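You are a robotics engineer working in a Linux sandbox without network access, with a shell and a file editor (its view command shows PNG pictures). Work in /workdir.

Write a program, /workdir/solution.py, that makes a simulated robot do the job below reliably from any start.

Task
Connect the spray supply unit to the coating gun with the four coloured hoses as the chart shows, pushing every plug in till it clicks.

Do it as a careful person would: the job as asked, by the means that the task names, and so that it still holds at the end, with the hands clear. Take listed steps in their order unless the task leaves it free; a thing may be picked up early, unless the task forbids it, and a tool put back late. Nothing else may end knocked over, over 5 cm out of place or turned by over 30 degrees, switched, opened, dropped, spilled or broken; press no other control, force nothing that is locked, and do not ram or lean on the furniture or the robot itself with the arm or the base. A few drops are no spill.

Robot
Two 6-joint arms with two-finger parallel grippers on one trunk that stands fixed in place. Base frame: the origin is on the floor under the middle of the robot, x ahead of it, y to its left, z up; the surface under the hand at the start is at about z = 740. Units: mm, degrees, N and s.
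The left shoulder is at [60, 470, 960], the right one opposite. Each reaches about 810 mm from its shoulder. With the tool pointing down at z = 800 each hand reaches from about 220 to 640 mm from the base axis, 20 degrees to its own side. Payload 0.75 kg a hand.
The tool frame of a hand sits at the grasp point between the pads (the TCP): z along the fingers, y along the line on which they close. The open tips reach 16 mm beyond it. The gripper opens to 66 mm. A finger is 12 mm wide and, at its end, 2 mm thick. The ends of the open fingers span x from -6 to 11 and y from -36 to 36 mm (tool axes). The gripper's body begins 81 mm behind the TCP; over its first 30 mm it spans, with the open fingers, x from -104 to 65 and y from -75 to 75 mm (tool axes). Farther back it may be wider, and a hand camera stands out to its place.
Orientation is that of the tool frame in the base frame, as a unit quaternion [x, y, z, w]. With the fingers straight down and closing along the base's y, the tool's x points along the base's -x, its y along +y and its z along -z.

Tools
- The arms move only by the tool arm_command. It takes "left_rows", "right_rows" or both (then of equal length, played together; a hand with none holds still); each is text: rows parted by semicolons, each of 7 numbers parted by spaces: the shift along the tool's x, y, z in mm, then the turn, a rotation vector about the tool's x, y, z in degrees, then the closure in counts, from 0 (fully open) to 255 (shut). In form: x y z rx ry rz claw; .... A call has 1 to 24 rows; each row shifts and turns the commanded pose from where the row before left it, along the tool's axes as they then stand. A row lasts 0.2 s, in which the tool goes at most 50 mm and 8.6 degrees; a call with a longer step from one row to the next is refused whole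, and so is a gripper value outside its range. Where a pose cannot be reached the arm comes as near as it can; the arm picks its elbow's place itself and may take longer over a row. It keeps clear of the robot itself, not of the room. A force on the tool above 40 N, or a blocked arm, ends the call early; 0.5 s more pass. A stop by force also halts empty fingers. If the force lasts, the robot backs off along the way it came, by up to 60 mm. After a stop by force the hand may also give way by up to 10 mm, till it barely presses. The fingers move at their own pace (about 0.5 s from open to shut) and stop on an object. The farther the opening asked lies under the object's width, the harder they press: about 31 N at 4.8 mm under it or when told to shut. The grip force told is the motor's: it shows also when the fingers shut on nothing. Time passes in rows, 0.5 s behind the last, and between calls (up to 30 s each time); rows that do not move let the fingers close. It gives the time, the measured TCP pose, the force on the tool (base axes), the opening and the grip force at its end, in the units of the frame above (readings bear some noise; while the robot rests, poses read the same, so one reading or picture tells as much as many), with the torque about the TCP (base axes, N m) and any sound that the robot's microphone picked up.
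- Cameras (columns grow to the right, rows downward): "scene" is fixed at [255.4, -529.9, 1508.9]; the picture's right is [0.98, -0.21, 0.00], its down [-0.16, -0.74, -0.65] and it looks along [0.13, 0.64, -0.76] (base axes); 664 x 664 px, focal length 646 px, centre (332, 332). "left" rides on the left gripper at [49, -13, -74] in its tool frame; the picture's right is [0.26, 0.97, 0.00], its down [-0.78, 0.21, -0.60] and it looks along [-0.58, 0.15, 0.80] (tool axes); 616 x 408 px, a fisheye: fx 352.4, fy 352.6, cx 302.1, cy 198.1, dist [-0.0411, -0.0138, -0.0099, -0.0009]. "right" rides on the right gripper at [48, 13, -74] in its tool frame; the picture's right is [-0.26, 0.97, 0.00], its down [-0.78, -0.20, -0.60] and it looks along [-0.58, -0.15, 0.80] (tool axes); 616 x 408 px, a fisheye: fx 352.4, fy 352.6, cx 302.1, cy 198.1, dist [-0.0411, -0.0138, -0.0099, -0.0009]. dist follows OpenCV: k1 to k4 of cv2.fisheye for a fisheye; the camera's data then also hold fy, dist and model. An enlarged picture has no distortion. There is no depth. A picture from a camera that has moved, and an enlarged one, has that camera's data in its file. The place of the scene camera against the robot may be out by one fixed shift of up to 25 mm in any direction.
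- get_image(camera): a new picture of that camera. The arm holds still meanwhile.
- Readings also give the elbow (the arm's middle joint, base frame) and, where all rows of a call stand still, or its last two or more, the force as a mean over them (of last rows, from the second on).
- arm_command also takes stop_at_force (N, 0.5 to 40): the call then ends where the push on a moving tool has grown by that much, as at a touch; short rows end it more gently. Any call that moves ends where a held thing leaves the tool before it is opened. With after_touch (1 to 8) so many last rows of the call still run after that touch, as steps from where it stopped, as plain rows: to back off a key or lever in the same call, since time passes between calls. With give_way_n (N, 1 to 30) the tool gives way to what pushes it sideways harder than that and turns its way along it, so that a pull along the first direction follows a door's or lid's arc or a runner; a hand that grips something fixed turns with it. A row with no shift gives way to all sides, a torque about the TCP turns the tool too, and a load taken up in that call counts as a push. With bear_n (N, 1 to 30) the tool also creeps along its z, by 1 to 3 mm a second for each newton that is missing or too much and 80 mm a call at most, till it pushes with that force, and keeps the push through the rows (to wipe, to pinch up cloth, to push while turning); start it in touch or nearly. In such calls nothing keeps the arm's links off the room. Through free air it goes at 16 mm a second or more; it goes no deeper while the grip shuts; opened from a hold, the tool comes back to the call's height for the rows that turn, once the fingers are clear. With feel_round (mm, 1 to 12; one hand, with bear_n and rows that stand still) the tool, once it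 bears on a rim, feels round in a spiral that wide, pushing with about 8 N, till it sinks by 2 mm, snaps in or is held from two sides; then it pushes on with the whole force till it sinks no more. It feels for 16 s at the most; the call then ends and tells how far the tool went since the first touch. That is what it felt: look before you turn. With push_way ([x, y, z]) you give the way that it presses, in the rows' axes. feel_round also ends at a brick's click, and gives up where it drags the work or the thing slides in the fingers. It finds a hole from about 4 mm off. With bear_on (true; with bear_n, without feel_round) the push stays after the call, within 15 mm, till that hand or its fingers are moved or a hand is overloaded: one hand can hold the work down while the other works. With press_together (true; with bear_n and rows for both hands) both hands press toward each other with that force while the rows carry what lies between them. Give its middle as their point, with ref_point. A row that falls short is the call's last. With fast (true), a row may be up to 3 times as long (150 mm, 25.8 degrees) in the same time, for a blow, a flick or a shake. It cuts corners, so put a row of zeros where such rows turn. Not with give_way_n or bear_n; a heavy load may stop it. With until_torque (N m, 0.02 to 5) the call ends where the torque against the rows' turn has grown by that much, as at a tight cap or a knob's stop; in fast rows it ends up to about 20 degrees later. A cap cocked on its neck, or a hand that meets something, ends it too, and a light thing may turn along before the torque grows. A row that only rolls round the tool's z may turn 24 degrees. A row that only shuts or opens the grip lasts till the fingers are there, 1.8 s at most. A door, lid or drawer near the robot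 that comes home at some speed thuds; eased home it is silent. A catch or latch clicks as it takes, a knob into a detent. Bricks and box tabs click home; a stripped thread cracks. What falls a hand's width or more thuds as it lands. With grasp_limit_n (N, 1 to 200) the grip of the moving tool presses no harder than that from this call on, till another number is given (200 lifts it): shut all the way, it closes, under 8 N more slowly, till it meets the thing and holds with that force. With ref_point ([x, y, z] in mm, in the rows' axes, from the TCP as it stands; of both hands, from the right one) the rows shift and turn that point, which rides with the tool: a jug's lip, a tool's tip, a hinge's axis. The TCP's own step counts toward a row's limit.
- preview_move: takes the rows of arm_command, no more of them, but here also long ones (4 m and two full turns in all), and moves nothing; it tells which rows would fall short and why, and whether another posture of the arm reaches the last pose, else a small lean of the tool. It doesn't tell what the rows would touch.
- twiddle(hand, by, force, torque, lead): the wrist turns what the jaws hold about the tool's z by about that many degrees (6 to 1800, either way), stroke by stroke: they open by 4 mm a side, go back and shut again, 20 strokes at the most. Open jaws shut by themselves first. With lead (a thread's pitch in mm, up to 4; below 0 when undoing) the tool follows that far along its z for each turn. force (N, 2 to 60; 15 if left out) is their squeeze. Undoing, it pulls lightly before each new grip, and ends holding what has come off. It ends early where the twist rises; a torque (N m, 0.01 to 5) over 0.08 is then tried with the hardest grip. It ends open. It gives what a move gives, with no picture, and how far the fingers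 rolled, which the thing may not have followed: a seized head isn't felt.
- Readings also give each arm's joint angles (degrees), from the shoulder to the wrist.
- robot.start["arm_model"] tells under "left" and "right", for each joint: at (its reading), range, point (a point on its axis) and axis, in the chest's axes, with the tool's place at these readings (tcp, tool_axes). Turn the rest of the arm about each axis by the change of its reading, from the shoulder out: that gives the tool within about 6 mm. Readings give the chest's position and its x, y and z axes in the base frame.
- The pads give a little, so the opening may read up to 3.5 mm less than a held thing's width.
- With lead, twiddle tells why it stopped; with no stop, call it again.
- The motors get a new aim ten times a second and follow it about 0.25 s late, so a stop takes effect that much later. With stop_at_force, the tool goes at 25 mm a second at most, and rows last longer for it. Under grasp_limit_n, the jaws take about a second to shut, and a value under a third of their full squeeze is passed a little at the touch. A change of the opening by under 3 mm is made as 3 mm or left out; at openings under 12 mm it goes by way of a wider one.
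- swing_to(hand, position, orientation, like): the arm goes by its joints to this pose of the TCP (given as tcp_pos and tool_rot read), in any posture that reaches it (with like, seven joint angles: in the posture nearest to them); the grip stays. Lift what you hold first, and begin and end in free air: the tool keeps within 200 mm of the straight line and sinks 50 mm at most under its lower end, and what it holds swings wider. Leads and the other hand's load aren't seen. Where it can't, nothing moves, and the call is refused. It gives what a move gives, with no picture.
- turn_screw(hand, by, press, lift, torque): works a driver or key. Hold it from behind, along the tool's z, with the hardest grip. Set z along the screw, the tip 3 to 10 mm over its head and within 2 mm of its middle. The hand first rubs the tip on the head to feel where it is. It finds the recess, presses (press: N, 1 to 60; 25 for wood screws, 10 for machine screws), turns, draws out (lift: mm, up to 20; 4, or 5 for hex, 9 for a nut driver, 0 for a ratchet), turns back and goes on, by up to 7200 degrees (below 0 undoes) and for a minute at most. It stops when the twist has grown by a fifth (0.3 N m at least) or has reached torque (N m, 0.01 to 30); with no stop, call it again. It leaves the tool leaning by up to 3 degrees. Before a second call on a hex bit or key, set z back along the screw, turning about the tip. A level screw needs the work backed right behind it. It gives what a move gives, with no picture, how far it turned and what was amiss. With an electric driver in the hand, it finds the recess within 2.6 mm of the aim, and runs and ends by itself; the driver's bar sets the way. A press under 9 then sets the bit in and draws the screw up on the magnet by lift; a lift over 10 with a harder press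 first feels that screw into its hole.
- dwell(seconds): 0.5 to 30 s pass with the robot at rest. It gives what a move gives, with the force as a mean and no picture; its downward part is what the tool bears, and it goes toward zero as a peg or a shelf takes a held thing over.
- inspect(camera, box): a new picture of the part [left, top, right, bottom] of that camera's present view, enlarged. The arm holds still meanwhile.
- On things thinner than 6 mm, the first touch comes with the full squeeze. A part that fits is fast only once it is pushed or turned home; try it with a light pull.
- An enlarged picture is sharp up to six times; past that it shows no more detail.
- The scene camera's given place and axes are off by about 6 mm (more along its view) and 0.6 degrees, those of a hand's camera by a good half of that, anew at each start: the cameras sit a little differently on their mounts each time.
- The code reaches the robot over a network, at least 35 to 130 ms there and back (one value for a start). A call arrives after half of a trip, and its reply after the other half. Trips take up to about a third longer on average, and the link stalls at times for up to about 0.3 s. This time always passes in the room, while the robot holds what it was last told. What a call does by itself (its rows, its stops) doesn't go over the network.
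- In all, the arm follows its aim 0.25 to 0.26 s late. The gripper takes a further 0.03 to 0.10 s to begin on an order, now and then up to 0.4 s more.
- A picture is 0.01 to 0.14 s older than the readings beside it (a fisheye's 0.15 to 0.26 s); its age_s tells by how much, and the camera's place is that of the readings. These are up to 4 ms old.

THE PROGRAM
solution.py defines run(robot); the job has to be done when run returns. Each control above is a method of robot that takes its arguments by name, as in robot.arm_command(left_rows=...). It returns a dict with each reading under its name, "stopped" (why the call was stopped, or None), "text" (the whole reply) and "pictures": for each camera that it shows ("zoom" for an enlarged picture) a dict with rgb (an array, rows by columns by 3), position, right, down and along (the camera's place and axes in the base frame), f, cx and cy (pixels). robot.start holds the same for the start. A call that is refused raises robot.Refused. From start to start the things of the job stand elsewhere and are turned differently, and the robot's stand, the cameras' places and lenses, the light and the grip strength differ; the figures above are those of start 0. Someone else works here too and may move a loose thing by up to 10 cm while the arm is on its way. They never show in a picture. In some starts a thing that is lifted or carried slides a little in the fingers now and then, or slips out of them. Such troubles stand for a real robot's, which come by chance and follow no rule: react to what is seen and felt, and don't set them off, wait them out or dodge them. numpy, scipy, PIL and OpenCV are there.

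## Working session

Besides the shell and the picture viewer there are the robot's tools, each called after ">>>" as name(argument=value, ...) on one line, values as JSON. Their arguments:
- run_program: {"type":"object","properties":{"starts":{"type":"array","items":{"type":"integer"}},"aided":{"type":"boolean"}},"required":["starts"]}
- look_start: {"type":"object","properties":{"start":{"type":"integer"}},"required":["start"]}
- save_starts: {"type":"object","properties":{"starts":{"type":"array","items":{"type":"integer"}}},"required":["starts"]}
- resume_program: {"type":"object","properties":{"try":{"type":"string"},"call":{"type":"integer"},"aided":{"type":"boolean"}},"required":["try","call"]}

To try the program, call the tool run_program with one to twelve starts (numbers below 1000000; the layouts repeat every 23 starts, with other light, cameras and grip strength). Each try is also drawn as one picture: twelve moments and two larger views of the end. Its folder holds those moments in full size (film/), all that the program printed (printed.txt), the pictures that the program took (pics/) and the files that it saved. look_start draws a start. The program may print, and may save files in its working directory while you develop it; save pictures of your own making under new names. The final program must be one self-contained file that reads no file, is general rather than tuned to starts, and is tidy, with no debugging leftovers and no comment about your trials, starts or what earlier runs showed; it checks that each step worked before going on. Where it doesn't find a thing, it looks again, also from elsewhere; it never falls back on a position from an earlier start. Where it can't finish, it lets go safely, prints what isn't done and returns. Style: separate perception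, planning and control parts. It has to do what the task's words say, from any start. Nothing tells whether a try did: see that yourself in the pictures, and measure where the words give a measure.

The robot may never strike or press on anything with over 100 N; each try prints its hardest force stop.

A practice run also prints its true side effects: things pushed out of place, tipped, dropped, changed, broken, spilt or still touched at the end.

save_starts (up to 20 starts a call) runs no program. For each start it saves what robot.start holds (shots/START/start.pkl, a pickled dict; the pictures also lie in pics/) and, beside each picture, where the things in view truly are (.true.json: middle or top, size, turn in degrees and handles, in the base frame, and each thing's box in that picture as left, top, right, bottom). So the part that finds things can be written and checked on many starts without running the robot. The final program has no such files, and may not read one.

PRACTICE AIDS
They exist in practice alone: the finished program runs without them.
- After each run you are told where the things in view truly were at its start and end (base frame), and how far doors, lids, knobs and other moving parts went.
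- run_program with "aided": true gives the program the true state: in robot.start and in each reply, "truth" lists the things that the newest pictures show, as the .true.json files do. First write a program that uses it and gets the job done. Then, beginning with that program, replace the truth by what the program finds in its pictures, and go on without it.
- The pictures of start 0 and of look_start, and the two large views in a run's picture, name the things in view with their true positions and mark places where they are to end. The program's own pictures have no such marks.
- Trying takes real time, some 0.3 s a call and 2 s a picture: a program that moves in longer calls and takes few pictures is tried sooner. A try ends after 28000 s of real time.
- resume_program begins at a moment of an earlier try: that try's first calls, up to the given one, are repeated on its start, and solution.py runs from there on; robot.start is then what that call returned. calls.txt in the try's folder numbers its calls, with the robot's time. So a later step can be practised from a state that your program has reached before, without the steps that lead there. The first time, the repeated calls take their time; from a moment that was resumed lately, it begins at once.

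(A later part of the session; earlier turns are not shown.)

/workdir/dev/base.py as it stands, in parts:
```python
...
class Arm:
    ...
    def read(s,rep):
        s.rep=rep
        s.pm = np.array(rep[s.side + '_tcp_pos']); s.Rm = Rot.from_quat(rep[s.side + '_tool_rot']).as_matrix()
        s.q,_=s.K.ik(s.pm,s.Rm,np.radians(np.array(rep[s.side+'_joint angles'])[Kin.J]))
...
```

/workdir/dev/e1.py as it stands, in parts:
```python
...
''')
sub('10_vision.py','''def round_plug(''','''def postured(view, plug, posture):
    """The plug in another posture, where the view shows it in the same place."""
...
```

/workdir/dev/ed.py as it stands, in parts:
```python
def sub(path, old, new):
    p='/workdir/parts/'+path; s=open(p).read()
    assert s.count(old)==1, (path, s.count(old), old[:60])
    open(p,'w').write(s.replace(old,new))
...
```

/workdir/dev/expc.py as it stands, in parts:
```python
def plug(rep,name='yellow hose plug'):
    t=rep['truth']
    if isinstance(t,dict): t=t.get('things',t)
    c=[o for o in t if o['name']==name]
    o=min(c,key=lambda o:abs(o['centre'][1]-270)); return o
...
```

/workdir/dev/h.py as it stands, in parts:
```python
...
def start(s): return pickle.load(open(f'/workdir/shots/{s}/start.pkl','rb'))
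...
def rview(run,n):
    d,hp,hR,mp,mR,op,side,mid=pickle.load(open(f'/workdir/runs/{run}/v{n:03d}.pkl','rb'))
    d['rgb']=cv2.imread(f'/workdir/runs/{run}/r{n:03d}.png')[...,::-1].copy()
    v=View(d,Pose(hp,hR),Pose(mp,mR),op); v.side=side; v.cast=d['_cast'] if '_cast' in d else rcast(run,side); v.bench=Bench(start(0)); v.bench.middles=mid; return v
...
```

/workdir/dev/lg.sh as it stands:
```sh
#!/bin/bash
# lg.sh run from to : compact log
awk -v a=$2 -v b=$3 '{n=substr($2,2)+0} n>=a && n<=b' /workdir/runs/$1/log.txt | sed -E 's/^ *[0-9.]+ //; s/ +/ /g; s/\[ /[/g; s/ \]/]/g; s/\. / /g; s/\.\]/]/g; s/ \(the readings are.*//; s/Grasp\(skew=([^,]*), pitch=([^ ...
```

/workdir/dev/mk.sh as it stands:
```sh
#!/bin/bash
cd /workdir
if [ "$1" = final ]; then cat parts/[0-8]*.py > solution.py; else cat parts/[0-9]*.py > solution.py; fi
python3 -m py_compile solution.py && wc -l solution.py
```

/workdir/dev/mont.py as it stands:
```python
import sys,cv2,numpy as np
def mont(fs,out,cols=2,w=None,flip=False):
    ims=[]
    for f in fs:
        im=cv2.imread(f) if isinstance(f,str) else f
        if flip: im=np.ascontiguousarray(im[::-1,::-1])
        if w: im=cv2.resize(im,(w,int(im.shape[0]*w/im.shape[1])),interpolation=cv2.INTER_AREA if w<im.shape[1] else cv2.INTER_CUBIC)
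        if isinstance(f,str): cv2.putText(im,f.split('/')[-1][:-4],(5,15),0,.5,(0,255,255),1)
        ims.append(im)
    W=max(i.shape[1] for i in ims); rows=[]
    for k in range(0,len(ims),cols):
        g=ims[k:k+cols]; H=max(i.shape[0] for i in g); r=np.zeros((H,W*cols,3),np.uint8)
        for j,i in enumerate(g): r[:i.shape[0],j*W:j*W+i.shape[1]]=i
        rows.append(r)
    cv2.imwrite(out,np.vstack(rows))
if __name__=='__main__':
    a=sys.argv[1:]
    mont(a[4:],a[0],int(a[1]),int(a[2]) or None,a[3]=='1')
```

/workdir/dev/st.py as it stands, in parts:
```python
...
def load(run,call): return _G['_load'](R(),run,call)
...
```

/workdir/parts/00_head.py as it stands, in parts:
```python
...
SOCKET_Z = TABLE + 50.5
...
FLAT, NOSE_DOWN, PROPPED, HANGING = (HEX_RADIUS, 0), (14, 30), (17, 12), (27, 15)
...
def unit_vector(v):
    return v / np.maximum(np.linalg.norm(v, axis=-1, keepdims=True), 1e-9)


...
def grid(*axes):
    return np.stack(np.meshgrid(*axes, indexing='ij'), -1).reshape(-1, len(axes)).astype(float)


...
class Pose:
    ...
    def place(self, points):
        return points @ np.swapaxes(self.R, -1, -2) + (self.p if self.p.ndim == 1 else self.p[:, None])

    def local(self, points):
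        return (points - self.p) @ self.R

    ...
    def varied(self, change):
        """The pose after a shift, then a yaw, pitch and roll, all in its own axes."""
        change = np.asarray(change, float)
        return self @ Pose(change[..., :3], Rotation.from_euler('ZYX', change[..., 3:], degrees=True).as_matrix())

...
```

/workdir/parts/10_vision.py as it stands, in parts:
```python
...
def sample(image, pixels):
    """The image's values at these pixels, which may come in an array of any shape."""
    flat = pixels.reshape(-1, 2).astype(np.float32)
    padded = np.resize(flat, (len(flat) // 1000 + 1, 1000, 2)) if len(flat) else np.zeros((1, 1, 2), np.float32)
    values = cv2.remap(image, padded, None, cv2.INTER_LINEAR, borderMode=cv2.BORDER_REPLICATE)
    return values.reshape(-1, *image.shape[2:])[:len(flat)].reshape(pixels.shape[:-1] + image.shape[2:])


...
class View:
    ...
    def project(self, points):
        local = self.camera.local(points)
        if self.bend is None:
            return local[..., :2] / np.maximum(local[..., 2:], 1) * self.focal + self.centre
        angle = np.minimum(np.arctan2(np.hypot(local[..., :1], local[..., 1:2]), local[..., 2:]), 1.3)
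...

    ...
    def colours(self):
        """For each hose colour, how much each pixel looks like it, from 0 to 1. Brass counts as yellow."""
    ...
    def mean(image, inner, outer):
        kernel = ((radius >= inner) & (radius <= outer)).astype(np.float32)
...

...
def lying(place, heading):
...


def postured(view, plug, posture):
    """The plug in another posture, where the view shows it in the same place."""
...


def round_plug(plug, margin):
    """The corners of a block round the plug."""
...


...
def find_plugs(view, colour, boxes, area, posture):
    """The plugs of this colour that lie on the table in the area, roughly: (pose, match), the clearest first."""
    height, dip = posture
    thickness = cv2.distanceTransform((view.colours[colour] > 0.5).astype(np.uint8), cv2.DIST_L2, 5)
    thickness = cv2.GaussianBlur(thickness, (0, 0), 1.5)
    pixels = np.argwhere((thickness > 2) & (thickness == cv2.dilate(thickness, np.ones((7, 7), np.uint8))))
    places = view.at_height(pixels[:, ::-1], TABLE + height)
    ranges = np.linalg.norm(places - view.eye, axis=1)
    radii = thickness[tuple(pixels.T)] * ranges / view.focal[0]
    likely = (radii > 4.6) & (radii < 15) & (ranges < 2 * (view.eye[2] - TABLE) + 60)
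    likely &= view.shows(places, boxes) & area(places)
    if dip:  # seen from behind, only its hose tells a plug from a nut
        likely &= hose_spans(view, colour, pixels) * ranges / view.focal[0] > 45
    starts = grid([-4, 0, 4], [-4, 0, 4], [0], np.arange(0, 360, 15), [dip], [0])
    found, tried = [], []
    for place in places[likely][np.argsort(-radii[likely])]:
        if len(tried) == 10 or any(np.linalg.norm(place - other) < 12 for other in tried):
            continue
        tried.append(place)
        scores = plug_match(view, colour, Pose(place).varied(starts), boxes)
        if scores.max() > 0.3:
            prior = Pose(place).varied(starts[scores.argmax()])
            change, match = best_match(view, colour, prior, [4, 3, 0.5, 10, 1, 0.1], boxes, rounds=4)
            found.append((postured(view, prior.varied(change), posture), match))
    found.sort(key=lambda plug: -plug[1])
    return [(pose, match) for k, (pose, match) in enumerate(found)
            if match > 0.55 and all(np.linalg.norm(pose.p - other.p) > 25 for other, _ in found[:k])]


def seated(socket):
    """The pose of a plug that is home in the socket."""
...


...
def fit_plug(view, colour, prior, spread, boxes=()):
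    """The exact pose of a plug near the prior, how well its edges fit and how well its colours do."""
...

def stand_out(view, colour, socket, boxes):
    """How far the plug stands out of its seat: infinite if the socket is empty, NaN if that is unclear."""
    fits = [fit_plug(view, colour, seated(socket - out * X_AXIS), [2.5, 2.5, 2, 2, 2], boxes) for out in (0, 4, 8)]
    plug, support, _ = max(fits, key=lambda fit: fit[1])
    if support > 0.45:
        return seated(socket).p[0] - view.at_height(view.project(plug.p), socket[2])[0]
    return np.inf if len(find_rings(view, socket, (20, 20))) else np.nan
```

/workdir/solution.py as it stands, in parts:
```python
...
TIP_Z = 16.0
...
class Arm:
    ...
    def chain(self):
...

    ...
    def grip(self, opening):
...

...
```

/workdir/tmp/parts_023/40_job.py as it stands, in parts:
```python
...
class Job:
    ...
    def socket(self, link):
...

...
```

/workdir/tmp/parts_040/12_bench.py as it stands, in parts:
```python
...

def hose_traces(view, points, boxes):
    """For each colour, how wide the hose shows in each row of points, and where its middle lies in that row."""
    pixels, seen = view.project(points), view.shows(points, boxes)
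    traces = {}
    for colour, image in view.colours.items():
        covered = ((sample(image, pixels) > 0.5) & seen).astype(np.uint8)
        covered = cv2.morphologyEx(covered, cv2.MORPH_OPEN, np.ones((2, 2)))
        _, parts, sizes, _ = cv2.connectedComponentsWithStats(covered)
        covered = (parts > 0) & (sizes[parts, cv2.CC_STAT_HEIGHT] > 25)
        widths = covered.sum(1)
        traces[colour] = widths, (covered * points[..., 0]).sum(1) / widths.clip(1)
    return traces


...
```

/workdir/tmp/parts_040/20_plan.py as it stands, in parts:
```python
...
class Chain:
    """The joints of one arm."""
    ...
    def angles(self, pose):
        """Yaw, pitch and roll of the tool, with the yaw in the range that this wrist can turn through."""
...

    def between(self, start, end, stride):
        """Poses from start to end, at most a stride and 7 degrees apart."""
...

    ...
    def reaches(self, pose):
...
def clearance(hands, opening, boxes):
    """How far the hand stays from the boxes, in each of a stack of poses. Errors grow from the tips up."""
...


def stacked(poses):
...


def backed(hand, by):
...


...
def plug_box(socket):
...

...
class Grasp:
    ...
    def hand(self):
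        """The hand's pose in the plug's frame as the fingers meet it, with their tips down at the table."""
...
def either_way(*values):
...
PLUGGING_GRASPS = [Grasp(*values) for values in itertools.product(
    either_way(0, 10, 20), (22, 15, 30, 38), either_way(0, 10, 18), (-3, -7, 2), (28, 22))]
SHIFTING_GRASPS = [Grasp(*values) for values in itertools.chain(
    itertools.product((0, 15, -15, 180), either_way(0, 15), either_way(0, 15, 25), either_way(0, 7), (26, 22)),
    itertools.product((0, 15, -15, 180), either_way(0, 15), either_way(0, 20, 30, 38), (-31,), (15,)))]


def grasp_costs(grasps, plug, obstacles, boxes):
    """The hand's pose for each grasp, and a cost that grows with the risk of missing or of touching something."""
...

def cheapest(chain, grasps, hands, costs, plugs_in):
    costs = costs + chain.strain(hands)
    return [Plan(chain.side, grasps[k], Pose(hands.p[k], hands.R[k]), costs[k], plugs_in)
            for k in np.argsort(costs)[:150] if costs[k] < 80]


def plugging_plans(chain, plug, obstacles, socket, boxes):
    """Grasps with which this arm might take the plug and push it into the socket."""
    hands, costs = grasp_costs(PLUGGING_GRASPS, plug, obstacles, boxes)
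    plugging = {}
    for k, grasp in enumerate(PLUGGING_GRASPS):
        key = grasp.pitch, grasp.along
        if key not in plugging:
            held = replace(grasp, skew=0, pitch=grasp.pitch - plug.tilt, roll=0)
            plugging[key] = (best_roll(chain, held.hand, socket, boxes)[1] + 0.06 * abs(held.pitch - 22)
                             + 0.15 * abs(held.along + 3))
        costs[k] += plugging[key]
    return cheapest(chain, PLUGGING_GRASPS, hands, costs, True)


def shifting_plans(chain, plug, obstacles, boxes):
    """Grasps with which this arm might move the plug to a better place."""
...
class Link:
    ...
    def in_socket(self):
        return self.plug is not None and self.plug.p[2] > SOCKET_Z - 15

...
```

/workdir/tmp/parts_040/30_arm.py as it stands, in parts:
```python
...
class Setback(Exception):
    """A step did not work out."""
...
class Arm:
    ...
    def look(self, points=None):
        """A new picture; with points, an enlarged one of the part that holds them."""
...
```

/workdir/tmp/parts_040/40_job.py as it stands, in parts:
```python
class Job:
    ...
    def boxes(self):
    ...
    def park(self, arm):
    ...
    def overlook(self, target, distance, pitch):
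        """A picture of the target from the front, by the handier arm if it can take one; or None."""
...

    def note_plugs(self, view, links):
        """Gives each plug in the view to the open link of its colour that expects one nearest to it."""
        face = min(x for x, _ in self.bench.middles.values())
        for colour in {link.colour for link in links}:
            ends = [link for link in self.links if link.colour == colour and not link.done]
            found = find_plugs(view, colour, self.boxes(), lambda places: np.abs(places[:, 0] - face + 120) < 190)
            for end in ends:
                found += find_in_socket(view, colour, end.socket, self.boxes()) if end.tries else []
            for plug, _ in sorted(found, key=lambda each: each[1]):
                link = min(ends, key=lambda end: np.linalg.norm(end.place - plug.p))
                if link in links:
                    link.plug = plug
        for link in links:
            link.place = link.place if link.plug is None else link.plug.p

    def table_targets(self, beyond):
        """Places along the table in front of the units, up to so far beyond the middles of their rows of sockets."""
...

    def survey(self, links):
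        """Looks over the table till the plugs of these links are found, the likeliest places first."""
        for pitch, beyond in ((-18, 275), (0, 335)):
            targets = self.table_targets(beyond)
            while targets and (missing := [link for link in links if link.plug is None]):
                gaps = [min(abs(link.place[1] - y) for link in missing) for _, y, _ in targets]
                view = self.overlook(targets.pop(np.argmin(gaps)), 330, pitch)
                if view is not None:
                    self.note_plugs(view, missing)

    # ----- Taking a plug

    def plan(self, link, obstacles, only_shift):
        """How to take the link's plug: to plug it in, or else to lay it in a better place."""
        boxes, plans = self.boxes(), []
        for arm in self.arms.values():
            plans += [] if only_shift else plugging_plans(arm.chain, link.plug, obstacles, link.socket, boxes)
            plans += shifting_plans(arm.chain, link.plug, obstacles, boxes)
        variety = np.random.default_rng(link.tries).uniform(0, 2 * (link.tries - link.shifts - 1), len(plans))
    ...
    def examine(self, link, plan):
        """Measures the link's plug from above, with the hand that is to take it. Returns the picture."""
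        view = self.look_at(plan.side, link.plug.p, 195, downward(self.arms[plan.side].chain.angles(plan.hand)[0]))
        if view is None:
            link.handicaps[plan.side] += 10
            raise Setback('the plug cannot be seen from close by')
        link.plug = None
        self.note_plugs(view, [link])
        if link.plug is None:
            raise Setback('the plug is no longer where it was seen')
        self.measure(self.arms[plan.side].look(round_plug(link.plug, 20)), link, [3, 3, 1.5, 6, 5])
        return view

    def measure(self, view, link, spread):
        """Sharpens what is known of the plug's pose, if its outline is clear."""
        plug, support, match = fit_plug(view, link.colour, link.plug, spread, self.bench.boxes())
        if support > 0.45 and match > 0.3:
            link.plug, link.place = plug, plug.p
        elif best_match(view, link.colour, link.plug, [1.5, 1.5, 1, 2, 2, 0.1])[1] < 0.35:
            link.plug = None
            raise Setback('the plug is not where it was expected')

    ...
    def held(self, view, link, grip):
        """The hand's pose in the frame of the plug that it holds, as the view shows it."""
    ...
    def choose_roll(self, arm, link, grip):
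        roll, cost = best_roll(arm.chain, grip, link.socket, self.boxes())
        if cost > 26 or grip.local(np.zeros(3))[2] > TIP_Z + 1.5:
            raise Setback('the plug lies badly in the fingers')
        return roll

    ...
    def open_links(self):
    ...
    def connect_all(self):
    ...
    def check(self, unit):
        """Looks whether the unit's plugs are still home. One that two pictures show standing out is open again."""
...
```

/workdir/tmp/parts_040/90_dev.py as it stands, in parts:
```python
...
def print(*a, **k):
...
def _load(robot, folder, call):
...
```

```bash
cd /workdir/dev; cat > e2.py <<'E'
from ed import *
sub('10_vision.py','''    return [(pose, match) for k, (pose, match) in enumerate(found)
            if match > 0.55 and all(''','''    least = 0.7 if dip else 0.55
    return [(pose, match) for k, (pose, match) in enumerate(found)
            if match > least and all(''')
sub('40_job.py','''    def note_plugs(self, view, links):''','''    def note_plugs(self, view, links, posture=FLAT):''')
sub('40_job.py','''        face = min(x for x, _ in self.bench.middles.values())
        for colour''','''        middle = min(x for x, _ in self.bench.middles.values()) - 120
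        for colour''')
sub('40_job.py','''lambda places: np.abs(places[:, 0] - face + 120) < 190)''','''lambda places: np.abs(places[:, 0] - middle) < 190, posture)''')
between('40_job.py','''    def survey(''','''    # ----- Taking a plug''','''    def survey(self, links):
        """Looks over the table till the plugs of these links are found, the likeliest places first."""
        def missing():
            return [link for link in links if link.plug is None]

        for pitch, beyond in ((-18, 275), (0, 335)):
            targets, views = self.table_targets(beyond), []
            while targets and missing():
                gaps = [min(abs(link.place[1] - y) for link in missing()) for _, y, _ in targets]
                view = self.overlook(targets.pop(np.argmin(gaps)), 330, pitch)
                if view is not None:
                    self.note_plugs(view, missing())
                    views.append(view)
            for view in views:
                self.note_plugs(view, missing(), NOSE_DOWN)

''')
sub('40_job.py','''        link.plug = None
        self.note_plugs(view, [link])
        if link.plug is None:
            raise Setback('the plug is no longer where it was seen')
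        self.measure(self.arms[plan.side].look(round_plug(link.plug, 20)), link, [3, 3, 1.5, 6, 5])
        return view
''','''        link.plug = None
        for posture in (FLAT, NOSE_DOWN):
            self.note_plugs(view, [link], posture)
            if link.plug is not None:
                self.measure(self.arms[plan.side].look(round_plug(link.plug, 20)), link, [3, 3, 1.5, 6, 5])
                return view
        raise Setback('the plug is no longer where it was seen')
''')
sub('40_job.py','''        plug, support, match = fit_plug(view, link.colour, link.plug, spread, self.bench.boxes())
        if support > 0.45 and match > 0.3:
''','''        plug, support, match = fit_loose_plug(view, link.colour, link.plug, spread, self.bench.boxes())
        if support > 0.45 and match > 0.3:
''')
sub('10_vision.py','''def stand_out(''','''def fit_loose_plug(view, colour, prior, spread, boxes):
    """Like fit_plug, but where the outline is unclear the plug may also lie in quite another posture."""
    fits = [fit_plug(view, colour, prior, spread, boxes)]
    if fits[0][1] < 0.5:
        others = (fit_plug(view, colour, postured(view, prior, posture), spread, boxes)
                  for posture in (FLAT, NOSE_DOWN, PROPPED, HANGING))
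        fits += [(plug, support, match) for plug, support, match in others if support > 0.55 and match > 0.5]
    return max(fits, key=lambda fit: fit[1])


def stand_out(''')
sub('20_plan.py','''self.plug.p[2] > SOCKET_Z - 15''','''np.linalg.norm(self.plug.p - seated(self.socket).p) < 17''')
sub('20_plan.py','''    either_way(0, 10, 20), (22, 15, 30, 38), either''','''    either_way(0, 10, 20), (22, 15, 30, 38), either''')
sub('20_plan.py','''    itertools.product((0, 15, -15, 180), either_way(0, 15), either_way(0, 20, 30, 38), (-31,), (15,)))]
''','''    itertools.product((0, 15, -15, 180), either_way(0, 15), either_way(0, 20, 30, 38), (-31,), (15,)),
    itertools.product(either_way(0, 15), (30, 42), either_way(0, 15), (0, -7), (26,)))]
''')
sub('20_plan.py','''    hands, costs = grasp_costs(PLUGGING_GRASPS, plug, obstacles, boxes)
    plugging = {}
    for k, grasp in enumerate(PLUGGING_GRASPS):
''','''    grasps = PLUGGING_GRASPS
    if abs(plug.tilt) > 10:
        grasps = grasps + [replace(grasp, pitch=grasp.pitch + plug.tilt) for grasp in grasps]
    hands, costs = grasp_costs(grasps, plug, obstacles, boxes)
    plugging = {}
    for k, grasp in enumerate(grasps):
''')
sub('20_plan.py','''cheapest(chain, PLUGGING_GRASPS, hands''','''cheapest(chain, grasps, hands''')
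E
python e2.py; cat > tilt4.py <<'E'
from h import *
R='040_start1031'
st=pickle.load(open(f'/workdir/runs/{R}/start.pkl','rb'))
v=rview(R,381); boxes=v.bench.boxes()+[plug_box(v.bench.socket('supply',k)) for k in (1,2,3)]
ch=Chain(st,'left'); so=v.bench.socket('supply',0)
print(so)
for pl in (lying([440.5,284.7,754],19).varied([0,0,0,0,30,0]),lying([436,281,754],0).varied([0,0,0,0,30,0]),lying([434,260,748.5],0),lying([434,200,748.5],0),lying([440,200,748.5],45),lying([389.4,325.6,755],98).varied([0,0,0,0,30,0])):
    print(pl.p,pl.heading,pl.tilt)
    for ps in (plugging_plans(ch,pl,np.zeros((0,3)),so,boxes),shifting_plans(ch,pl,np.zeros((0,3)),boxes)):
        ps=[p for p in ps[:30] if ch.reaches(p.hand) and ch.reaches(backed(p.hand,70))]
        for p in ps[:2]: print('   ',p.plugs_in,p.grasp,round(p.cost,1),clearance(stacked([p.hand]),p.grasp.opening,boxes))
rows=pickle.load(open('/workdir/tmp/lying.pkl','rb'))
for r in rows:
    if r[7]<0.5:
        v=rview(r[0],r[1]); pr=lying(r[3]-r[6],r[4])
        pl,su,ma=fit_loose_plug(v,r[2],pr,[3,3,1.5,6,5],v.bench.boxes())
        print(r[0],r[1],r[7],'->',pl.p,'%.0f %.0f %.2f %.2f'%(pl.heading,pl.tilt,su,ma),r[9][:50])
E
python tilt4.py
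```

```text
[459.64 270.33 790.5 ]
[440.5 284.7 754. ] 19.0 -29.999999999999996
    True Grasp(skew=-10, pitch=30, roll=0, along=-7, opening=28) 4.1 [8.76]
    True Grasp(skew=0, pitch=30, roll=0, along=-7, opening=22) 4.1 [6.02]
    False Grasp(skew=0, pitch=30, roll=0, along=0, opening=26) 2.5 [5.05]
    False Grasp(skew=0, pitch=42, roll=0, along=-7, opening=26) 2.8 [6.96]
[436. 281. 754.] 0.0 -29.999999999999996
    True Grasp(skew=0, pitch=22, roll=0, along=-3, opening=28) 2.2 [7.37]
    True Grasp(skew=0, pitch=22, roll=0, along=-7, opening=28) 2.4 [9.98]
    False Grasp(skew=0, pitch=30, roll=0, along=0, opening=26) 1.5 [11.18]
    False Grasp(skew=0, pitch=42, roll=0, along=0, opening=26) 2.1 [10.42]
[434.  260.  748.5] 0.0 0.0
    True Grasp(skew=-20, pitch=30, roll=10, along=-3, opening=28) 7.3 [5.75]
    True Grasp(skew=-20, pitch=30, roll=10, along=-7, opening=28) 7.4 [7.79]
    False Grasp(skew=180, pitch=-15, roll=0, along=-31, opening=15) 6.8 [9.47]
    False Grasp(skew=0, pitch=15, roll=-38, along=-31, opening=15) 7.8 [12.25]
[434.  200.  748.5] 0.0 0.0
    True Grasp(skew=0, pitch=38, roll=0, along=-7, opening=28) 14.5 [-0.2]
    True Grasp(skew=-10, pitch=38, roll=0, along=-3, opening=28) 15.3 [-0.22]
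    False Grasp(skew=180, pitch=-15, roll=0, along=-31, opening=15) 6.8 [9.48]
    False Grasp(skew=180, pitch=-15, roll=-20, along=-31, opening=15) 8.4 [10.13]
[440.  200.  748.5] 45.00000000000001 0.0
    True Grasp(skew=-20, pitch=30, roll=0, along=-3, opening=22) 23.7 [-1.06]
    True Grasp(skew=-20, pitch=30, roll=0, along=-3, opening=28) 24.6 [-2.32]
    False Grasp(skew=-15, pitch=42, roll=0, along=0, opening=26) 29.6 [-3.13]
    False Grasp(skew=-15, pitch=30, roll=0, along=-7, opening=26) 32.1 [-3.6]
[389.4 325.6 755. ] 98.00000000000001 -29.999999999999996
    True Grasp(skew=0, pitch=np.float64(-7.9999999999999964), roll=0, along=-3, opening=28) 0.0 [10.4]
    True Grasp(skew=0, pitch=np.float64(-7.9999999999999964), roll=0, along=-7, opening=28) 0.7 [6.41]
    False Grasp(skew=0, pitch=0, roll=0, along=7, opening=26) 0.7 [9.11]
    False Grasp(skew=0, pitch=-15, roll=0, along=0, opening=26) 0.8 [23.57]
033_start73 182 0.32 -> [435.64 -18.04 747.42] -89 -0 0.34 0.70 TRUE [432.0, -19.0, 747.0] yaw -89.0 tilt 90 ERR [
033_start73 185 0.32 -> [436.28 -16.83 748.07] -87 -1 0.27 0.54 TRUE [432.0, -19.0, 747.0] yaw -89.0 tilt 90 ERR [
033_start82 71 0.31 -> [286.31 -44.8  751.6 ] 77 -2 0.32 0.68 TRUE [281.0, -56.0, 749.0] yaw 256.0 tilt 90 ERR [
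033_start86 264 0.48 -> [484.35 244.82 750.93] 48 -0 0.65 0.95 TRUE [486.0, 245.0, 749.0] yaw 48.0 tilt 90 ERR [-
034_start101 388 0.16 -> [ 451.62 -131.24  748.61] 147 8 0.16 0.55 TRUE [443.0, -125.0, 748.0] yaw -54.0 tilt 90 ERR 
034_start112 343 0.31 -> [400.72 -89.67 774.02] 18 -18 0.79 0.91 TRUE [396.0, -92.0, 770.0] yaw 27.0 tilt 72 ERR [ 
034_start112 346 0.25 -> [417.6  -86.28 749.34] 22 4 0.17 0.14 TRUE [404.0, -84.0, 753.0] yaw 30.0 tilt 70 ERR [ 
034_start112 355 0.29 -> [399.39 -89.68 770.04] 20 -18 0.82 0.91 TRUE [394.0, -92.0, 766.0] yaw 28.0 tilt 72 ERR [ 
034_start112 358 0.29 -> [404.15 -85.84 757.43] 23 -19 0.81 0.51 TRUE [400.0, -88.0, 755.0] yaw 29.0 tilt 71 ERR [1
034_start114 236 0.46 -> [422.53 332.37 756.4 ] 60 -12 0.67 0.95 TRUE [424.0, 335.0, 751.0] yaw 203.0 tilt 79 ERR [
040_start1031 252 0.41 -> [272.68 239.86 749.62] 86 5 0.41 0.71 
040_start1031 255 0.49 -> [273.31 237.8  749.82] 88 1 0.48 0.48 
040_start1031 342 0.22 -> [390.07 326.58 758.37] 98 -30 0.69 0.95 
040_start1031 345 0.29 -> [389.39 325.58 755.27] 98 -29 0.83 0.95 
```

```bash
cd /workdir; cat > dev/pit.py <<'E'
import re,glob,numpy as np,collections
out=[]
for f in sorted(glob.glob('runs/0[34]*/log.txt')):
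    if f[5:8]<'033': continue
    cur=None
    for l in open(f):
        m=re.search(r'PUSH socket.*roll (\S+) grip \[(.*?)\] \[(.*?)\]',l)
        if m: cur=[f[5:-8],l.split()[1],float(m[1]),np.fromstring(m[2],sep=' '),np.fromstring(m[3],sep=' '),0,False]; out.append(cur)
        elif cur and re.search(r' push (\d+) ',l):
            if not cur[6]: cur[5]+=1
            cur[6]|='snap' in l
        elif 'CONNECT' in l: cur=None
print(len(out),sum(o[6] for o in out),collections.Counter(o[5] for o in out if o[6]))
for o in out:
    if not o[6] or o[4][1]>40 or o[4][1]<12 or o[5]>2: print(*o)
E
python dev/pit.py
```

```text
497 477 Counter({1: 364, 2: 77, 3: 24, 4: 7, 6: 2, 7: 1, 8: 1, 5: 1})
033_start69 #170 -15.0 [-4.   0.  13.5] [ 0.  21.1 -0. ] 3 True
033_start70 #110 15.0 [-3.8 -0.3 11.2] [-0.1 22.   0. ] 7 True
033_start73 #285 -5.0 [-6.6  0.  11.6] [ 0.5 14.3 -0.1] 3 True
033_start73 #312 -10.0 [-5.1  0.1 11.8] [ 0.1 30.5 -0.1] 3 True
033_start74 #238 -15.0 [-4.5 -0.2 11.1] [ 0.4 24.9 -0.2] 3 True
033_start75 #199 0.0 [-6.3 -0.  11.4] [ 0.6 15.3 -0.2] 3 True
033_start75 #227 -0.0 [-2.7  0.  12.1] [-0.6 20.1  0.2] 3 True
033_start75 #257 15.0 [-6.4 -0.1 10.9] [-1.  14.1  0.2] 3 True
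033_start76 #87 -0.0 [-5.4 -0.3 14.3] [-0.9 16.2  0.3] 3 False
033_start76 #98 -0.0 [-3.8  0.1 18.8] [ 0.9 21.4 -0.4] 2 False
033_start76 #108 -0.0 [-1.  -1.1 22.8] [-3.4 25.4  1.6] 1 False
033_start76 #214 20.0 [-4.  -0.2 11.1] [ 0.6 21.6 -0.2] 3 True
033_start82 #229 10.0 [-6.9 -0.2 14.1] [ 0.3 10.3 -0.1] 1 True
033_start84 #139 0.0 [-6.7  0.  14.8] [ 0.1 21.9 -0. ] 3 True
033_start86 #95 5.0 [-7.8 -0.3 12.7] [-0.2 20.1  0.1] 3 False
033_start90 #197 20.0 [-8.1 -0.4 11.2] [ 0.  15.3 -0. ] 3 True
033_start90 #283 -5.0 [-1.2 -0.1 17.3] [-0.1 13.6  0. ] 3 True
034_start100 #89 25.0 [-4.5 -0.3 10.3] [ 0.4 30.3 -0.2] 3 True
034_start103 #144 31.0 [-4.5 -0.1 12.8] [ 1.3 22.4 -0.5] 8 True
034_start104 #273 -24.0 [-5.8 -0.9 15.1] [-4.4 35.6  3.1] 3 True
034_start106 #148 30.0 [-5.2 -0.5 11.2] [ 1.  29.7 -0.6] 3 True
034_start106 #210 0.0 [-4.8 -0.  16.3] [ 0.4 20.2 -0.1] 2 False
034_start106 #220 0.0 [-5.  -0.  20.3] [ 0.9 24.5 -0.4] 2 False
034_start107 #95 15.0 [-3.1 -0.3 12.1] [-0.1 22.1  0. ] 3 True
034_start108 #194 -20.0 [-8.2 -0.1  9.5] [ 1.5 22.1 -0.6] 3 True
034_start110 #174 15.0 [-6.1 -0.3 13.6] [-0.3 21.8  0.1] 5 True
034_start112 #376 0.0 [-19.1  -0.3   7.9] [ 0.3 48.1 -0.3] 1 True
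036_start100 #91 25.0 [-4.1 -0.3  9.1] [ 0.3 30.4 -0.2] 4 True
036_start101 #84 20.0 [-4.3 -0.1 10.9] [-0.1 23.4  0.1] 3 True
036_start101 #142 5.0 [-2.8 -0.2  9.7] [-0.2 23.2  0.1] 3 True
036_start103 #147 25.0 [-0.8 -0.3  9.9] [ 0.1 22.7 -0. ] 3 True
036_start103 #262 20.0 [-0.8 -0.2  9.5] [ 0.2 22.1 -0.1] 1 False
036_start103 #271 20.0 [-0.5 -0.2  9.4] [ 0.3 21.  -0.1] 4 True
036_start108 #88 -1.0 [-4.   0.9  4.9] [-0.6 41.3  0.5] 1 False
036_start108 #214 0.0 [-6.2 -0.3 12.2] [-0.8 -0.7 -0. ] 1 True
036_start108 #346 15.0 [-1.6 -0.2  8.8] [-0.1 22.8  0. ] 1 False
036_start118 #145 19.0 [-9.9 -0.4  8.7] [-0.6 38.4  0.5] 1 False
037_start115 #293 15.0 [-3.2 -0.4  9.1] [ 0.3 21.9 -0.1] 3 True
038_start1016 #272 -5.0 [-4.8  0.1 10.7] [ 0.5 37.9 -0.4] 1 False
038_start1017 #146 20.0 [-2.5 -0.3 10.3] [-0.4 21.1  0.2] 4 True
038_start1017 #284 20.0 [-2.9 -0.3 10.2] [-0.2 21.8  0.1] 4 True
038_start1018 #166 20.0 [-3.9 -0.2  9.7] [ 0.3 21.5 -0.1] 6 True
038_start1018 #208 -0.0 [-9.1 -0.3 14.4] [-0.2 14.1  0. ] 5 False
038_start1019 #171 5.0 [-1.3 -0.3 10.6] [-0.6 19.3  0.2] 3 True
038_start1021 #146 5.0 [-1.7 -0.  10.8] [ 0.3 21.6 -0.1] 4 True
038_start1022 #246 35.0 [-6.3 -0.4 10.6] [ 0.3 21.3 -0.1] 3 True
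038_start1023 #223 20.0 [-3.   0.   9.4] [ 0.1 21.5 -0. ] 1 False
038_start1023 #263 20.0 [-4.  -0.  10.5] [ 0.2 21.6 -0.1] 6 True
040_start1025 #251 16.0 [-2.1 -0.2  8.8] [ 1.3 21.8 -0.5] 4 True
040_start1026 #240 15.0 [-3.6 -0.2  9.4] [ 0.3 28.  -0.2] 8 False
040_start1027 #196 0.0 [-2.  -0.1 10.1] [ 1.  17.6 -0.3] 3 True
040_start1028 #86 -5.0 [-5.8  0.2 14.1] [ 1.2 15.5 -0.3] 7 False
040_start1028 #243 -20.0 [-5.8  0.1 15.5] [ 1.4  8.3 -0.2] 2 True
040_start1030 #83 25.0 [-2.8 -0.3  9.2] [-0.  22.6  0. ] 4 True
040_start1031 #121 20.0 [-2.7 -0.3 10.5] [ 0.2 20.2 -0.1] 1 False
040_start1031 #265 -0.0 [-1.3 -0.   9.3] [-0.4 21.2  0.2] 7 False
040_start1031 #279 -0.0 [-0.1 -0.1  9.5] [-0.9 22.4  0.4] 7 False
040_start1031 #293 -0.0 [-0.3 -0.1  9.6] [-0.9 25.4  0.4] 7 False
040_start1031 #358 12.0 [ 1.  -0.2  5.9] [-1.7 53.1  2.3] 7 False
040_start1033 #174 20.0 [-3.6 -0.1 11.5] [ 0.2 21.9 -0.1] 3 True
```

```bash
cd /workdir/dev; cat > cov.py <<'E'
from h import *
rows=pickle.load(open('/workdir/tmp/lying.pkl','rb'))
def cover(view, colour, plug):
    side = unit_vector(np.cross(plug.R[:, 0], plug.p - view.eye))
    points = plug.p + grid(np.linspace(-11, 11, 12), np.linspace(-6.5, 6.5, 14)) @ np.array([plug.R[:, 0], side])
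    pixels = view.project(points)
    return {name: float((sample(image, pixels) > 0.6).mean()) for name, image in view.colours.items() if name != colour}
for r in rows[int(sys.argv[1])::2]:
    if r[0]<'034': continue
    try: v=rview(r[0],r[1])
    except Exception as e: continue
    pl=lying(r[3],r[4])
    if v.hand.local(pl.p)[2]<60: continue
    c=cover(v,r[2],pl); k=max(c,key=c.get)
    print(r[0],r[1],r[2],k,'%.2f'%c[k],r[7],r[8],flush=True)
E
python cov.py 0 > ../tmp/c0.txt & python cov.py 1 > ../tmp/c1.txt; wait; cat ../tmp/c[01].txt | wc -l; cat ../tmp/c[01].txt | sort -k5 -n -r | head -24
```

```text
463
034_start100 252 red blue 0.23 0.58 0.69
040_start1031 252 red blue 0.21 0.41 0.71
038_start1023 123 white yellow 0.15 0.86 0.93
036_start79 209 red yellow 0.15 0.89 0.93
034_start114 236 red yellow 0.15 0.46 0.95
034_start112 355 red yellow 0.12 0.29 0.91
040_start1024 207 blue yellow 0.10 0.79 0.93
038_start1018 189 red yellow 0.10 0.84 0.92
036_start79 133 white yellow 0.10 0.86 0.95
036_start117 139 white yellow 0.10 0.68 0.95
034_start94 130 white yellow 0.10 0.78 0.95
038_start1016 259 blue yellow 0.08 0.72 0.95
038_start1015 189 blue yellow 0.08 0.88 0.92
038_start1014 136 white yellow 0.08 0.82 0.92
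036_start118 194 blue yellow 0.08 0.87 0.93
036_start108 252 red yellow 0.08 0.87 0.91
034_start112 343 red yellow 0.08 0.31 0.85
040_start1028 227 red yellow 0.07 0.87 0.91
040_start1026 227 blue yellow 0.06 0.8 0.92
040_start1026 168 red yellow 0.06 0.74 0.95
038_start1022 262 red yellow 0.06 0.9 0.91
038_start1012 172 white yellow 0.06 0.77 0.93
036_start118 249 red yellow 0.06 0.86 0.95
036_start115 165 white yellow 0.06 0.73 0.93
```

```bash
cd /workdir; W=170 dev/lg.sh 034_start100 248 310 | grep -v " move " | head -50; R=runs/034_start100; ls $R/v2[4-9]*.jpg | tr '\n' ' '; python dev/mont.py tmp/m.jpg 4 400 0 $(ls $R/v2[5-9]*.jpg | head -8)
```

```text
#248 found v248 red [482.8 282.9 748.4] head 92 match 0.58 TRUE [474.0, 285.0, 747.0] yaw 93.0 tilt 90 ERR [8.8 -2.1 1.4]
#248 CONNECT red hose to socket 3 of the supply unit 1 
#249 plan left G(0,0,-25,7,26) cost 17.5 False 0
#251 found v251 red [482.8 279.7 748.6] head 94 match 0.70 TRUE [474.0, 285.0, 747.0] yaw 93.0 tilt 90 ERR [8.8 -5.3 1.6]
#252 fit_plug v252 red [481.7 280.4 751.8] head 93.3 tilt 0.4 moved [-1.1 0.7 3.1] inhand [-62.2 9.9 78.7] pitch -4.8 sup 0.58 match 0.69 TRUE [474.0, 285.0, 747.0] yaw 9
#253 plan left G(15,-15,-15,7,26) cost 17.5 False 129
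#255 spot (array([385 , 280.4, 748.5]), np.float64(89.99999999999999))
#257 fit_plug v257 red [483.1 281.5 751.2] head 93.4 tilt 0.3 moved [1.5 1.1 -0.6] inhand [9.4 0.8 51.3] pitch -11.0 sup 0.72 match 0.81 TRUE [474.0, 285.0, 747.0] yaw 93
#260 l grip 19.0 18.7
#262 l grip 0 14.0
#264 anchor moved [-0.6 2 1.7]
#269 l grip 26 25.7
#271 CONNECT red hose to socket 3 of the supply unit 2 
#272 plan left G(0,22,0,-3,28) cost 0.0 True 0
#274 found v274 red [380.1 285.5 748.5] head 100 match 0.95 TRUE [371.0, 289.0, 748.0] yaw 98.0 tilt 90 ERR [9.1 -3.5 0.5]
#275 fit_plug v275 red [380.3 284.3 751.6] head 98.2 tilt -0.3 moved [0.2 -1.2 3.1] inhand [-65.2 14.7 77.1] pitch -9.1 sup 0.88 match 0.87 TRUE [371.0, 289.0, 748.0] yaw
#276 plan left G(0,22,0,-3,28) cost 0.0 True 111
#276 spot (array([415 , 304.3, 748.5]), np.float64(89.99999999999999))
#278 fit_plug v278 red [380.7 284.5 750.2] head 98.1 tilt -0.4 moved [0.4 0.2 -1.4] inhand [3.7 -2.2 47.7] pitch 22.3 sup 0.88 match 0.90 TRUE [371.0, 289.0, 748.0] yaw 9
#281 l grip 0 16.0
#284 fit_plug v284 red [380.7 265.5 796.1] head 98.1 tilt 0.6 moved [0.2 -0.6 -0.3] inhand [1.8 -0.1 10.9] pitch 22.1 sup 0.85 match 0.83 TRUE [372.0, 270.0, 795.0] yaw 9
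#286 fit_plug v286 red [457 164.9 788.4] head 0.8 tilt 1.5 moved [-0.2 0 0] inhand [1.9 -0 10.8] pitch 22.2 sup 0.84 match 0.83 TRUE [451.0, 169.0, 787.0] yaw 1.0 tilt 92
#288 fit_plug v288 red [459.3 173.9 790.4] head -0.1 tilt 2.2 moved [0 -0 -0] inhand [1.9 -0.1 10.8] pitch 22.2 sup 0.86 match 0.83 TRUE [453.0, 178.0, 789.0] yaw 0.0 til
#290 fit_plug v290 red [458.5 150.3 789.2] head -0.3 tilt 2.1 moved [-0 -0 0] inhand [1.9 -0.1 10.8] pitch 22.2 sup 0.86 match 0.87 TRUE [452.0, 154.0, 788.0] yaw -1.0 ti
#290 fit_ring v290 [511.2 167.5 792.3] guess [515 168.3 791.5] sup 0.80
#292 fit_plug v292 red [471.6 166.4 792.5] head -0.2 tilt 2.0 moved [0.1 0 -0.1] inhand [1.9 -0 10.9] pitch 22.2 sup 0.88 match 0.83 TRUE [465.0, 171.0, 791.0] yaw 0.0 ti
#292 PUSH socket [511.3 167.8 791.9] sup 0.84 vs bench [-3.7 -0.5 1.4] roll -0 grip [-2.4 0 10.8] [-0.5 22.2 0.2]
#295 ['heard: snap'] stopped in row 3 (left hand): force at 40 N
#295 l push 17 off [-0.4 0.5 0] [-0.2 0.3 0.6] dq [-2 3 -5 5 3 -0] F [-0.6 0.1 -0.2] ['snap'] stopped in row 3 (left hand): force at 40 N
#296 l grip 26 25.7
#298 anchor moved [-1.6 1.7 -1.2]
#298 CONNECT red hose to socket 4 of the gun unit 1 
#301 found v301 red [445.3 -152.5 748.5] head -41 match 0.94 TRUE [440.0, -148.0, 749.0] yaw -42.0 tilt 90 ERR [5.3 -4.5 -0.5]
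#302 plan right G(0,22,0,-3,28) cost 0.0 True 0
#304 found v304 red [445.3 -153.8 748.5] head -43 match 0.95 TRUE [440.0, -148.0, 749.0] yaw -42.0 tilt 90 ERR [5.3 -5.8 -0.5]
#305 fit_plug v305 red [444.8 -152 752.1] head -41.8 tilt 0.1 moved [-0.5 1.7 3.6] inhand [-64.1 -17.2 78] pitch -10.0 sup 0.77 match 0.95 TRUE [440.0, -148.0, 749.0] yaw
#306 plan right G(0,22,0,-3,28) cost 0.0 True 3
#306 spot (array([429.4, -192 , 748.5]), np.float64(-55.0))
#308 fit_plug v308 red [444.1 -152 751.4] head -42.0 tilt -0.3 moved [-0.8 0.1 -0.7] inhand [-0.5 -1.1 47.5] pitch 22.0 sup 0.80 match 0.95 TRUE [440.0, -148.0, 749.0] ya
runs/034_start100/v245.jpg runs/034_start100/v248.jpg runs/034_start100/v251.jpg runs/034_start100/v252.jpg runs/034_start100/v255.jpg runs/034_start100/v257.jpg runs/034_start100/v274.jpg runs/034_start100/v275.jpg runs/034_start100/v278.jpg runs/034_start100/v284.jpg runs/034_start100/v286.jpg runs/034_start100/v288.jpg runs/034_start100/v290.jpg runs/034_start100/v292.jpg 
```

View /workdir/tmp/m.jpg

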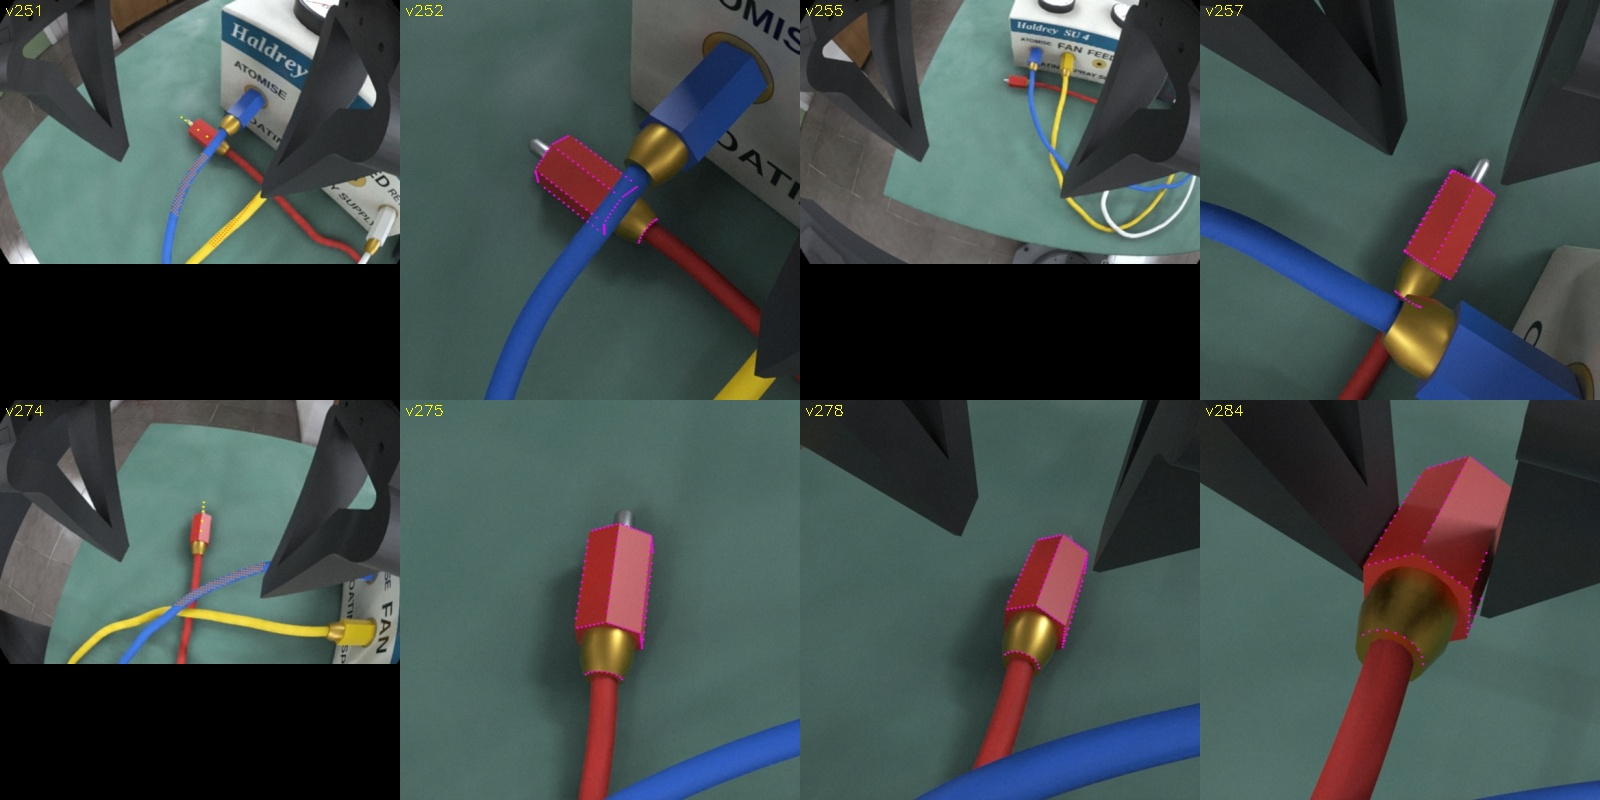

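```bash
cd /workdir/dev; cat > e3.py <<'E'
from ed import *
sub('12_bench.py','''def hose_traces(''','''def lies_on(view, colour, plug):
    """Whether a hose of this colour covers a good part of the plug."""
    side = unit_vector(np.cross(plug.R[:, 0], plug.p - view.eye))
    points = plug.p + grid(np.arange(-5, 12, 2), np.arange(-6.5, 7)) @ np.array([plug.R[:, 0], side])
    return (sample(view.colours[colour], view.project(points)) > 0.6).mean() > 0.15


def hose_traces(''')
between('40_job.py','''        link.plug = None
        for posture in (FLAT, NOSE_DOWN):''','''    def measure(''','''        link.plug = None
        for posture in (FLAT, NOSE_DOWN):
            self.note_plugs(view, [link] if link.plug is None else [], posture)
        if link.plug is None:
            raise Setback('the plug is no longer where it was seen')
        close_up = self.arms[plan.side].look(round_plug(link.plug, 20))
        self.measure(close_up, link, [3, 3, 1.5, 6, 5])
        for top in set(self.open_links()) - link.under - {link}:
            if top.unit == link.unit and link not in top.under and lies_on(close_up, top.colour, link.plug):
                link.under.add(top)
                raise Setback(f'the {top.colour} hose lies on the plug and has to go first')
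        return view

''')
sub('20_plan.py','''                             + 0.15 * abs(held.along + 3))''','''                             + 2 * max(held.pitch - 42, 0) + 0.15 * abs(held.along + 3))''')
sub('40_job.py','''        if cost > 26 or grip.local(np.zeros(3))[2] > TIP_Z + 1.5:''','''        if cost > 26 or grip.local(np.zeros(3))[2] > TIP_Z + 1.5 or arm.chain.angles(grip)[1] > 50:''')
E
python e3.py; python - <<'E'
s=open('cov.py').read()
s=s.replace("np.linspace(-11, 11, 12), np.linspace(-6.5, 6.5, 14)","np.arange(-5, 12, 2), np.arange(-6.5, 7)")
open('cov.py','w').write(s)
E
python cov.py 0 > ../tmp/c0.txt & python cov.py 1 > ../tmp/c1.txt; wait; cat ../tmp/c[01].txt | sort -k5 -n -r | head -6; cd ..; dev/mk.sh; python -c "import ast;ast.parse(open('solution.py').read())"
```

```text
040_start1031 252 red blue 0.21 0.41 0.71
040_start1034 93 yellow red 0.00 0.87 0.95
040_start1034 68 yellow red 0.00 0.76 0.95
040_start1034 47 yellow red 0.00 0.77 0.95
040_start1034 270 blue yellow 0.00 0.8 0.91
040_start1034 243 blue yellow 0.00 0.8 0.95
2066 solution.py
```

```bash
cd /workdir; ls runs/040_start1031/s*.pkl | tr '\n' ' '; cat > parts/95_exp.py <<'E'
def experiment(robot):
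    t = robot.start['t']
    call = min(((386.7, 248), (507.3, 338), (563.3, 379)), key=lambda x: abs(x[0] - t))[1]
    job, args = _load(robot, '040_start1031', call)
    for l in job.links:
        if not l.done: l.tries -= (str(l) == str(args[0]))
    while job.open_links():
        job.connect_all()
        for unit in ('supply', 'gun'): job.check(unit)
    for arm in job.arms.values(): job.park(arm)
E
dev/mk.sh; sed -n '247,249p;337,339p;378,380p' runs/040_start1031/calls.txt
```

```text
runs/040_start1031/s051.pkl runs/040_start1031/s072.pkl runs/040_start1031/s094.pkl runs/040_start1031/s101.pkl runs/040_start1031/s121.pkl runs/040_start1031/s131.pkl runs/040_start1031/s146.pkl runs/040_start1031/s163.pkl runs/040_start1031/s171.pkl runs/040_start1031/s190.pkl runs/040_start1031/s196.pkl runs/040_start1031/s213.pkl runs/040_start1031/s220.pkl runs/040_start1031/s240.pkl runs/040_start1031/s248.pkl runs/040_start1031/s265.pkl runs/040_start1031/s279.pkl runs/040_start1031/s293.pkl runs/040_start1031/s311.pkl runs/040_start1031/s330.pkl runs/040_start1031/s338.pkl runs/040_start1031/s358.pkl runs/040_start1031/s379.pkl runs/040_start1031/s412.pkl runs/040_start1031/s446.pkl runs/040_start1031/s480.pkl runs/040_start1031/s514.pkl runs/040_start1031/start.pkl 2076 solution.py
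247 386.7 s arm_command
248 386.7 s get_image
249 388.6 s preview_move
337 507.3 s arm_command
338 507.3 s get_image
339 508.7 s preview_move
378 562.5 s arm_command
379 563.3 s swing_to
380 568.3 s arm_command
```

>>> resume_program(try="040_start1031", call=379)

```text
start 1031: the program ran to its end; ended at 792 s after 140 calls; force stops 34, the hardest at 64 N; side effects: none; picture: runs/041_start1031/film.png
truly, at the start (base frame, mm): blue spray hose middle [382.0, 134.0, 748.0]; blue hose plug middle [336.0, 383.0, 748.0], turned 23.0 degrees; blue hose plug middle [371.0, -120.0, 748.0], turned 177.0 degrees; yellow spray hose middle [246.0, 128.0, 744.0]; yellow hose plug middle [236.0, 385.0, 747.0], turned 2.0 degrees; yellow hose plug middle [256.0, -128.0, 747.0], turned -178.0 degrees; red spray hose middle [417.0, -20.0, 745.0]; red hose plug middle [435.0, 229.0, 748.0], turned -19.0 degrees; red hose plug middle [452.0, -272.0, 748.0], turned -170.0 degrees; white spray hose middle [344.0, 105.0, 744.0]; white hose plug middle [398.0, 356.0, 747.0], turned -12.0 degrees; white hose plug middle [297.0, -147.0, 747.0], turned 169.0 degrees
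truly, at the end (base frame, mm): blue spray hose middle [350.0, 90.0, 773.0]; blue hose plug middle [444.0, 264.0, 791.0], turned -89.0 degrees; blue hose plug middle [443.0, -72.0, 790.0], turned -93.0 degrees; yellow spray hose middle [333.0, 78.0, 773.0]; yellow hose plug middle [444.0, 218.0, 790.0], turned -90.0 degrees; yellow hose plug middle [444.0, 18.0, 790.0], turned -87.0 degrees; red spray hose middle [332.0, 21.0, 768.0]; red hose plug middle [443.0, 171.0, 790.0], turned -101.0 degrees; red hose plug middle [444.0, -119.0, 790.0], turned -89.0 degrees; white spray hose middle [315.0, 58.0, 766.0]; white hose plug middle [444.0, 126.0, 790.0], turned -92.0 degrees; white hose plug middle [444.0, -27.0, 790.0], turned -90.0 degrees; basket top plate middle [352.0, -500.0, 752.0], turned -90.0 degrees; brass basket nut middle [462.0, -530.0, 746.0], turned 90.0 degrees; brass basket nut middle [462.0, -475.0, 746.0], turned 90.0 degrees; brass basket nut middle [462.0, -420.0, 746.0], turned 90.0 degrees
blue hose to socket 1 of the supply unit: the plug is no longer where it was seen
blue hose to socket 1 of the supply unit: the plug is not where it was expected
real 403 s from 22:39:45, sim 792 s, 519 calls {'arm_command': array([ 78. , 237.9]), 'get_image': array([30., 52.]), 'inspect': array([19. , 37.5]), 'preview_move': array([6. , 9.7]), 'swing_to': array([7. , 8.6])}
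```

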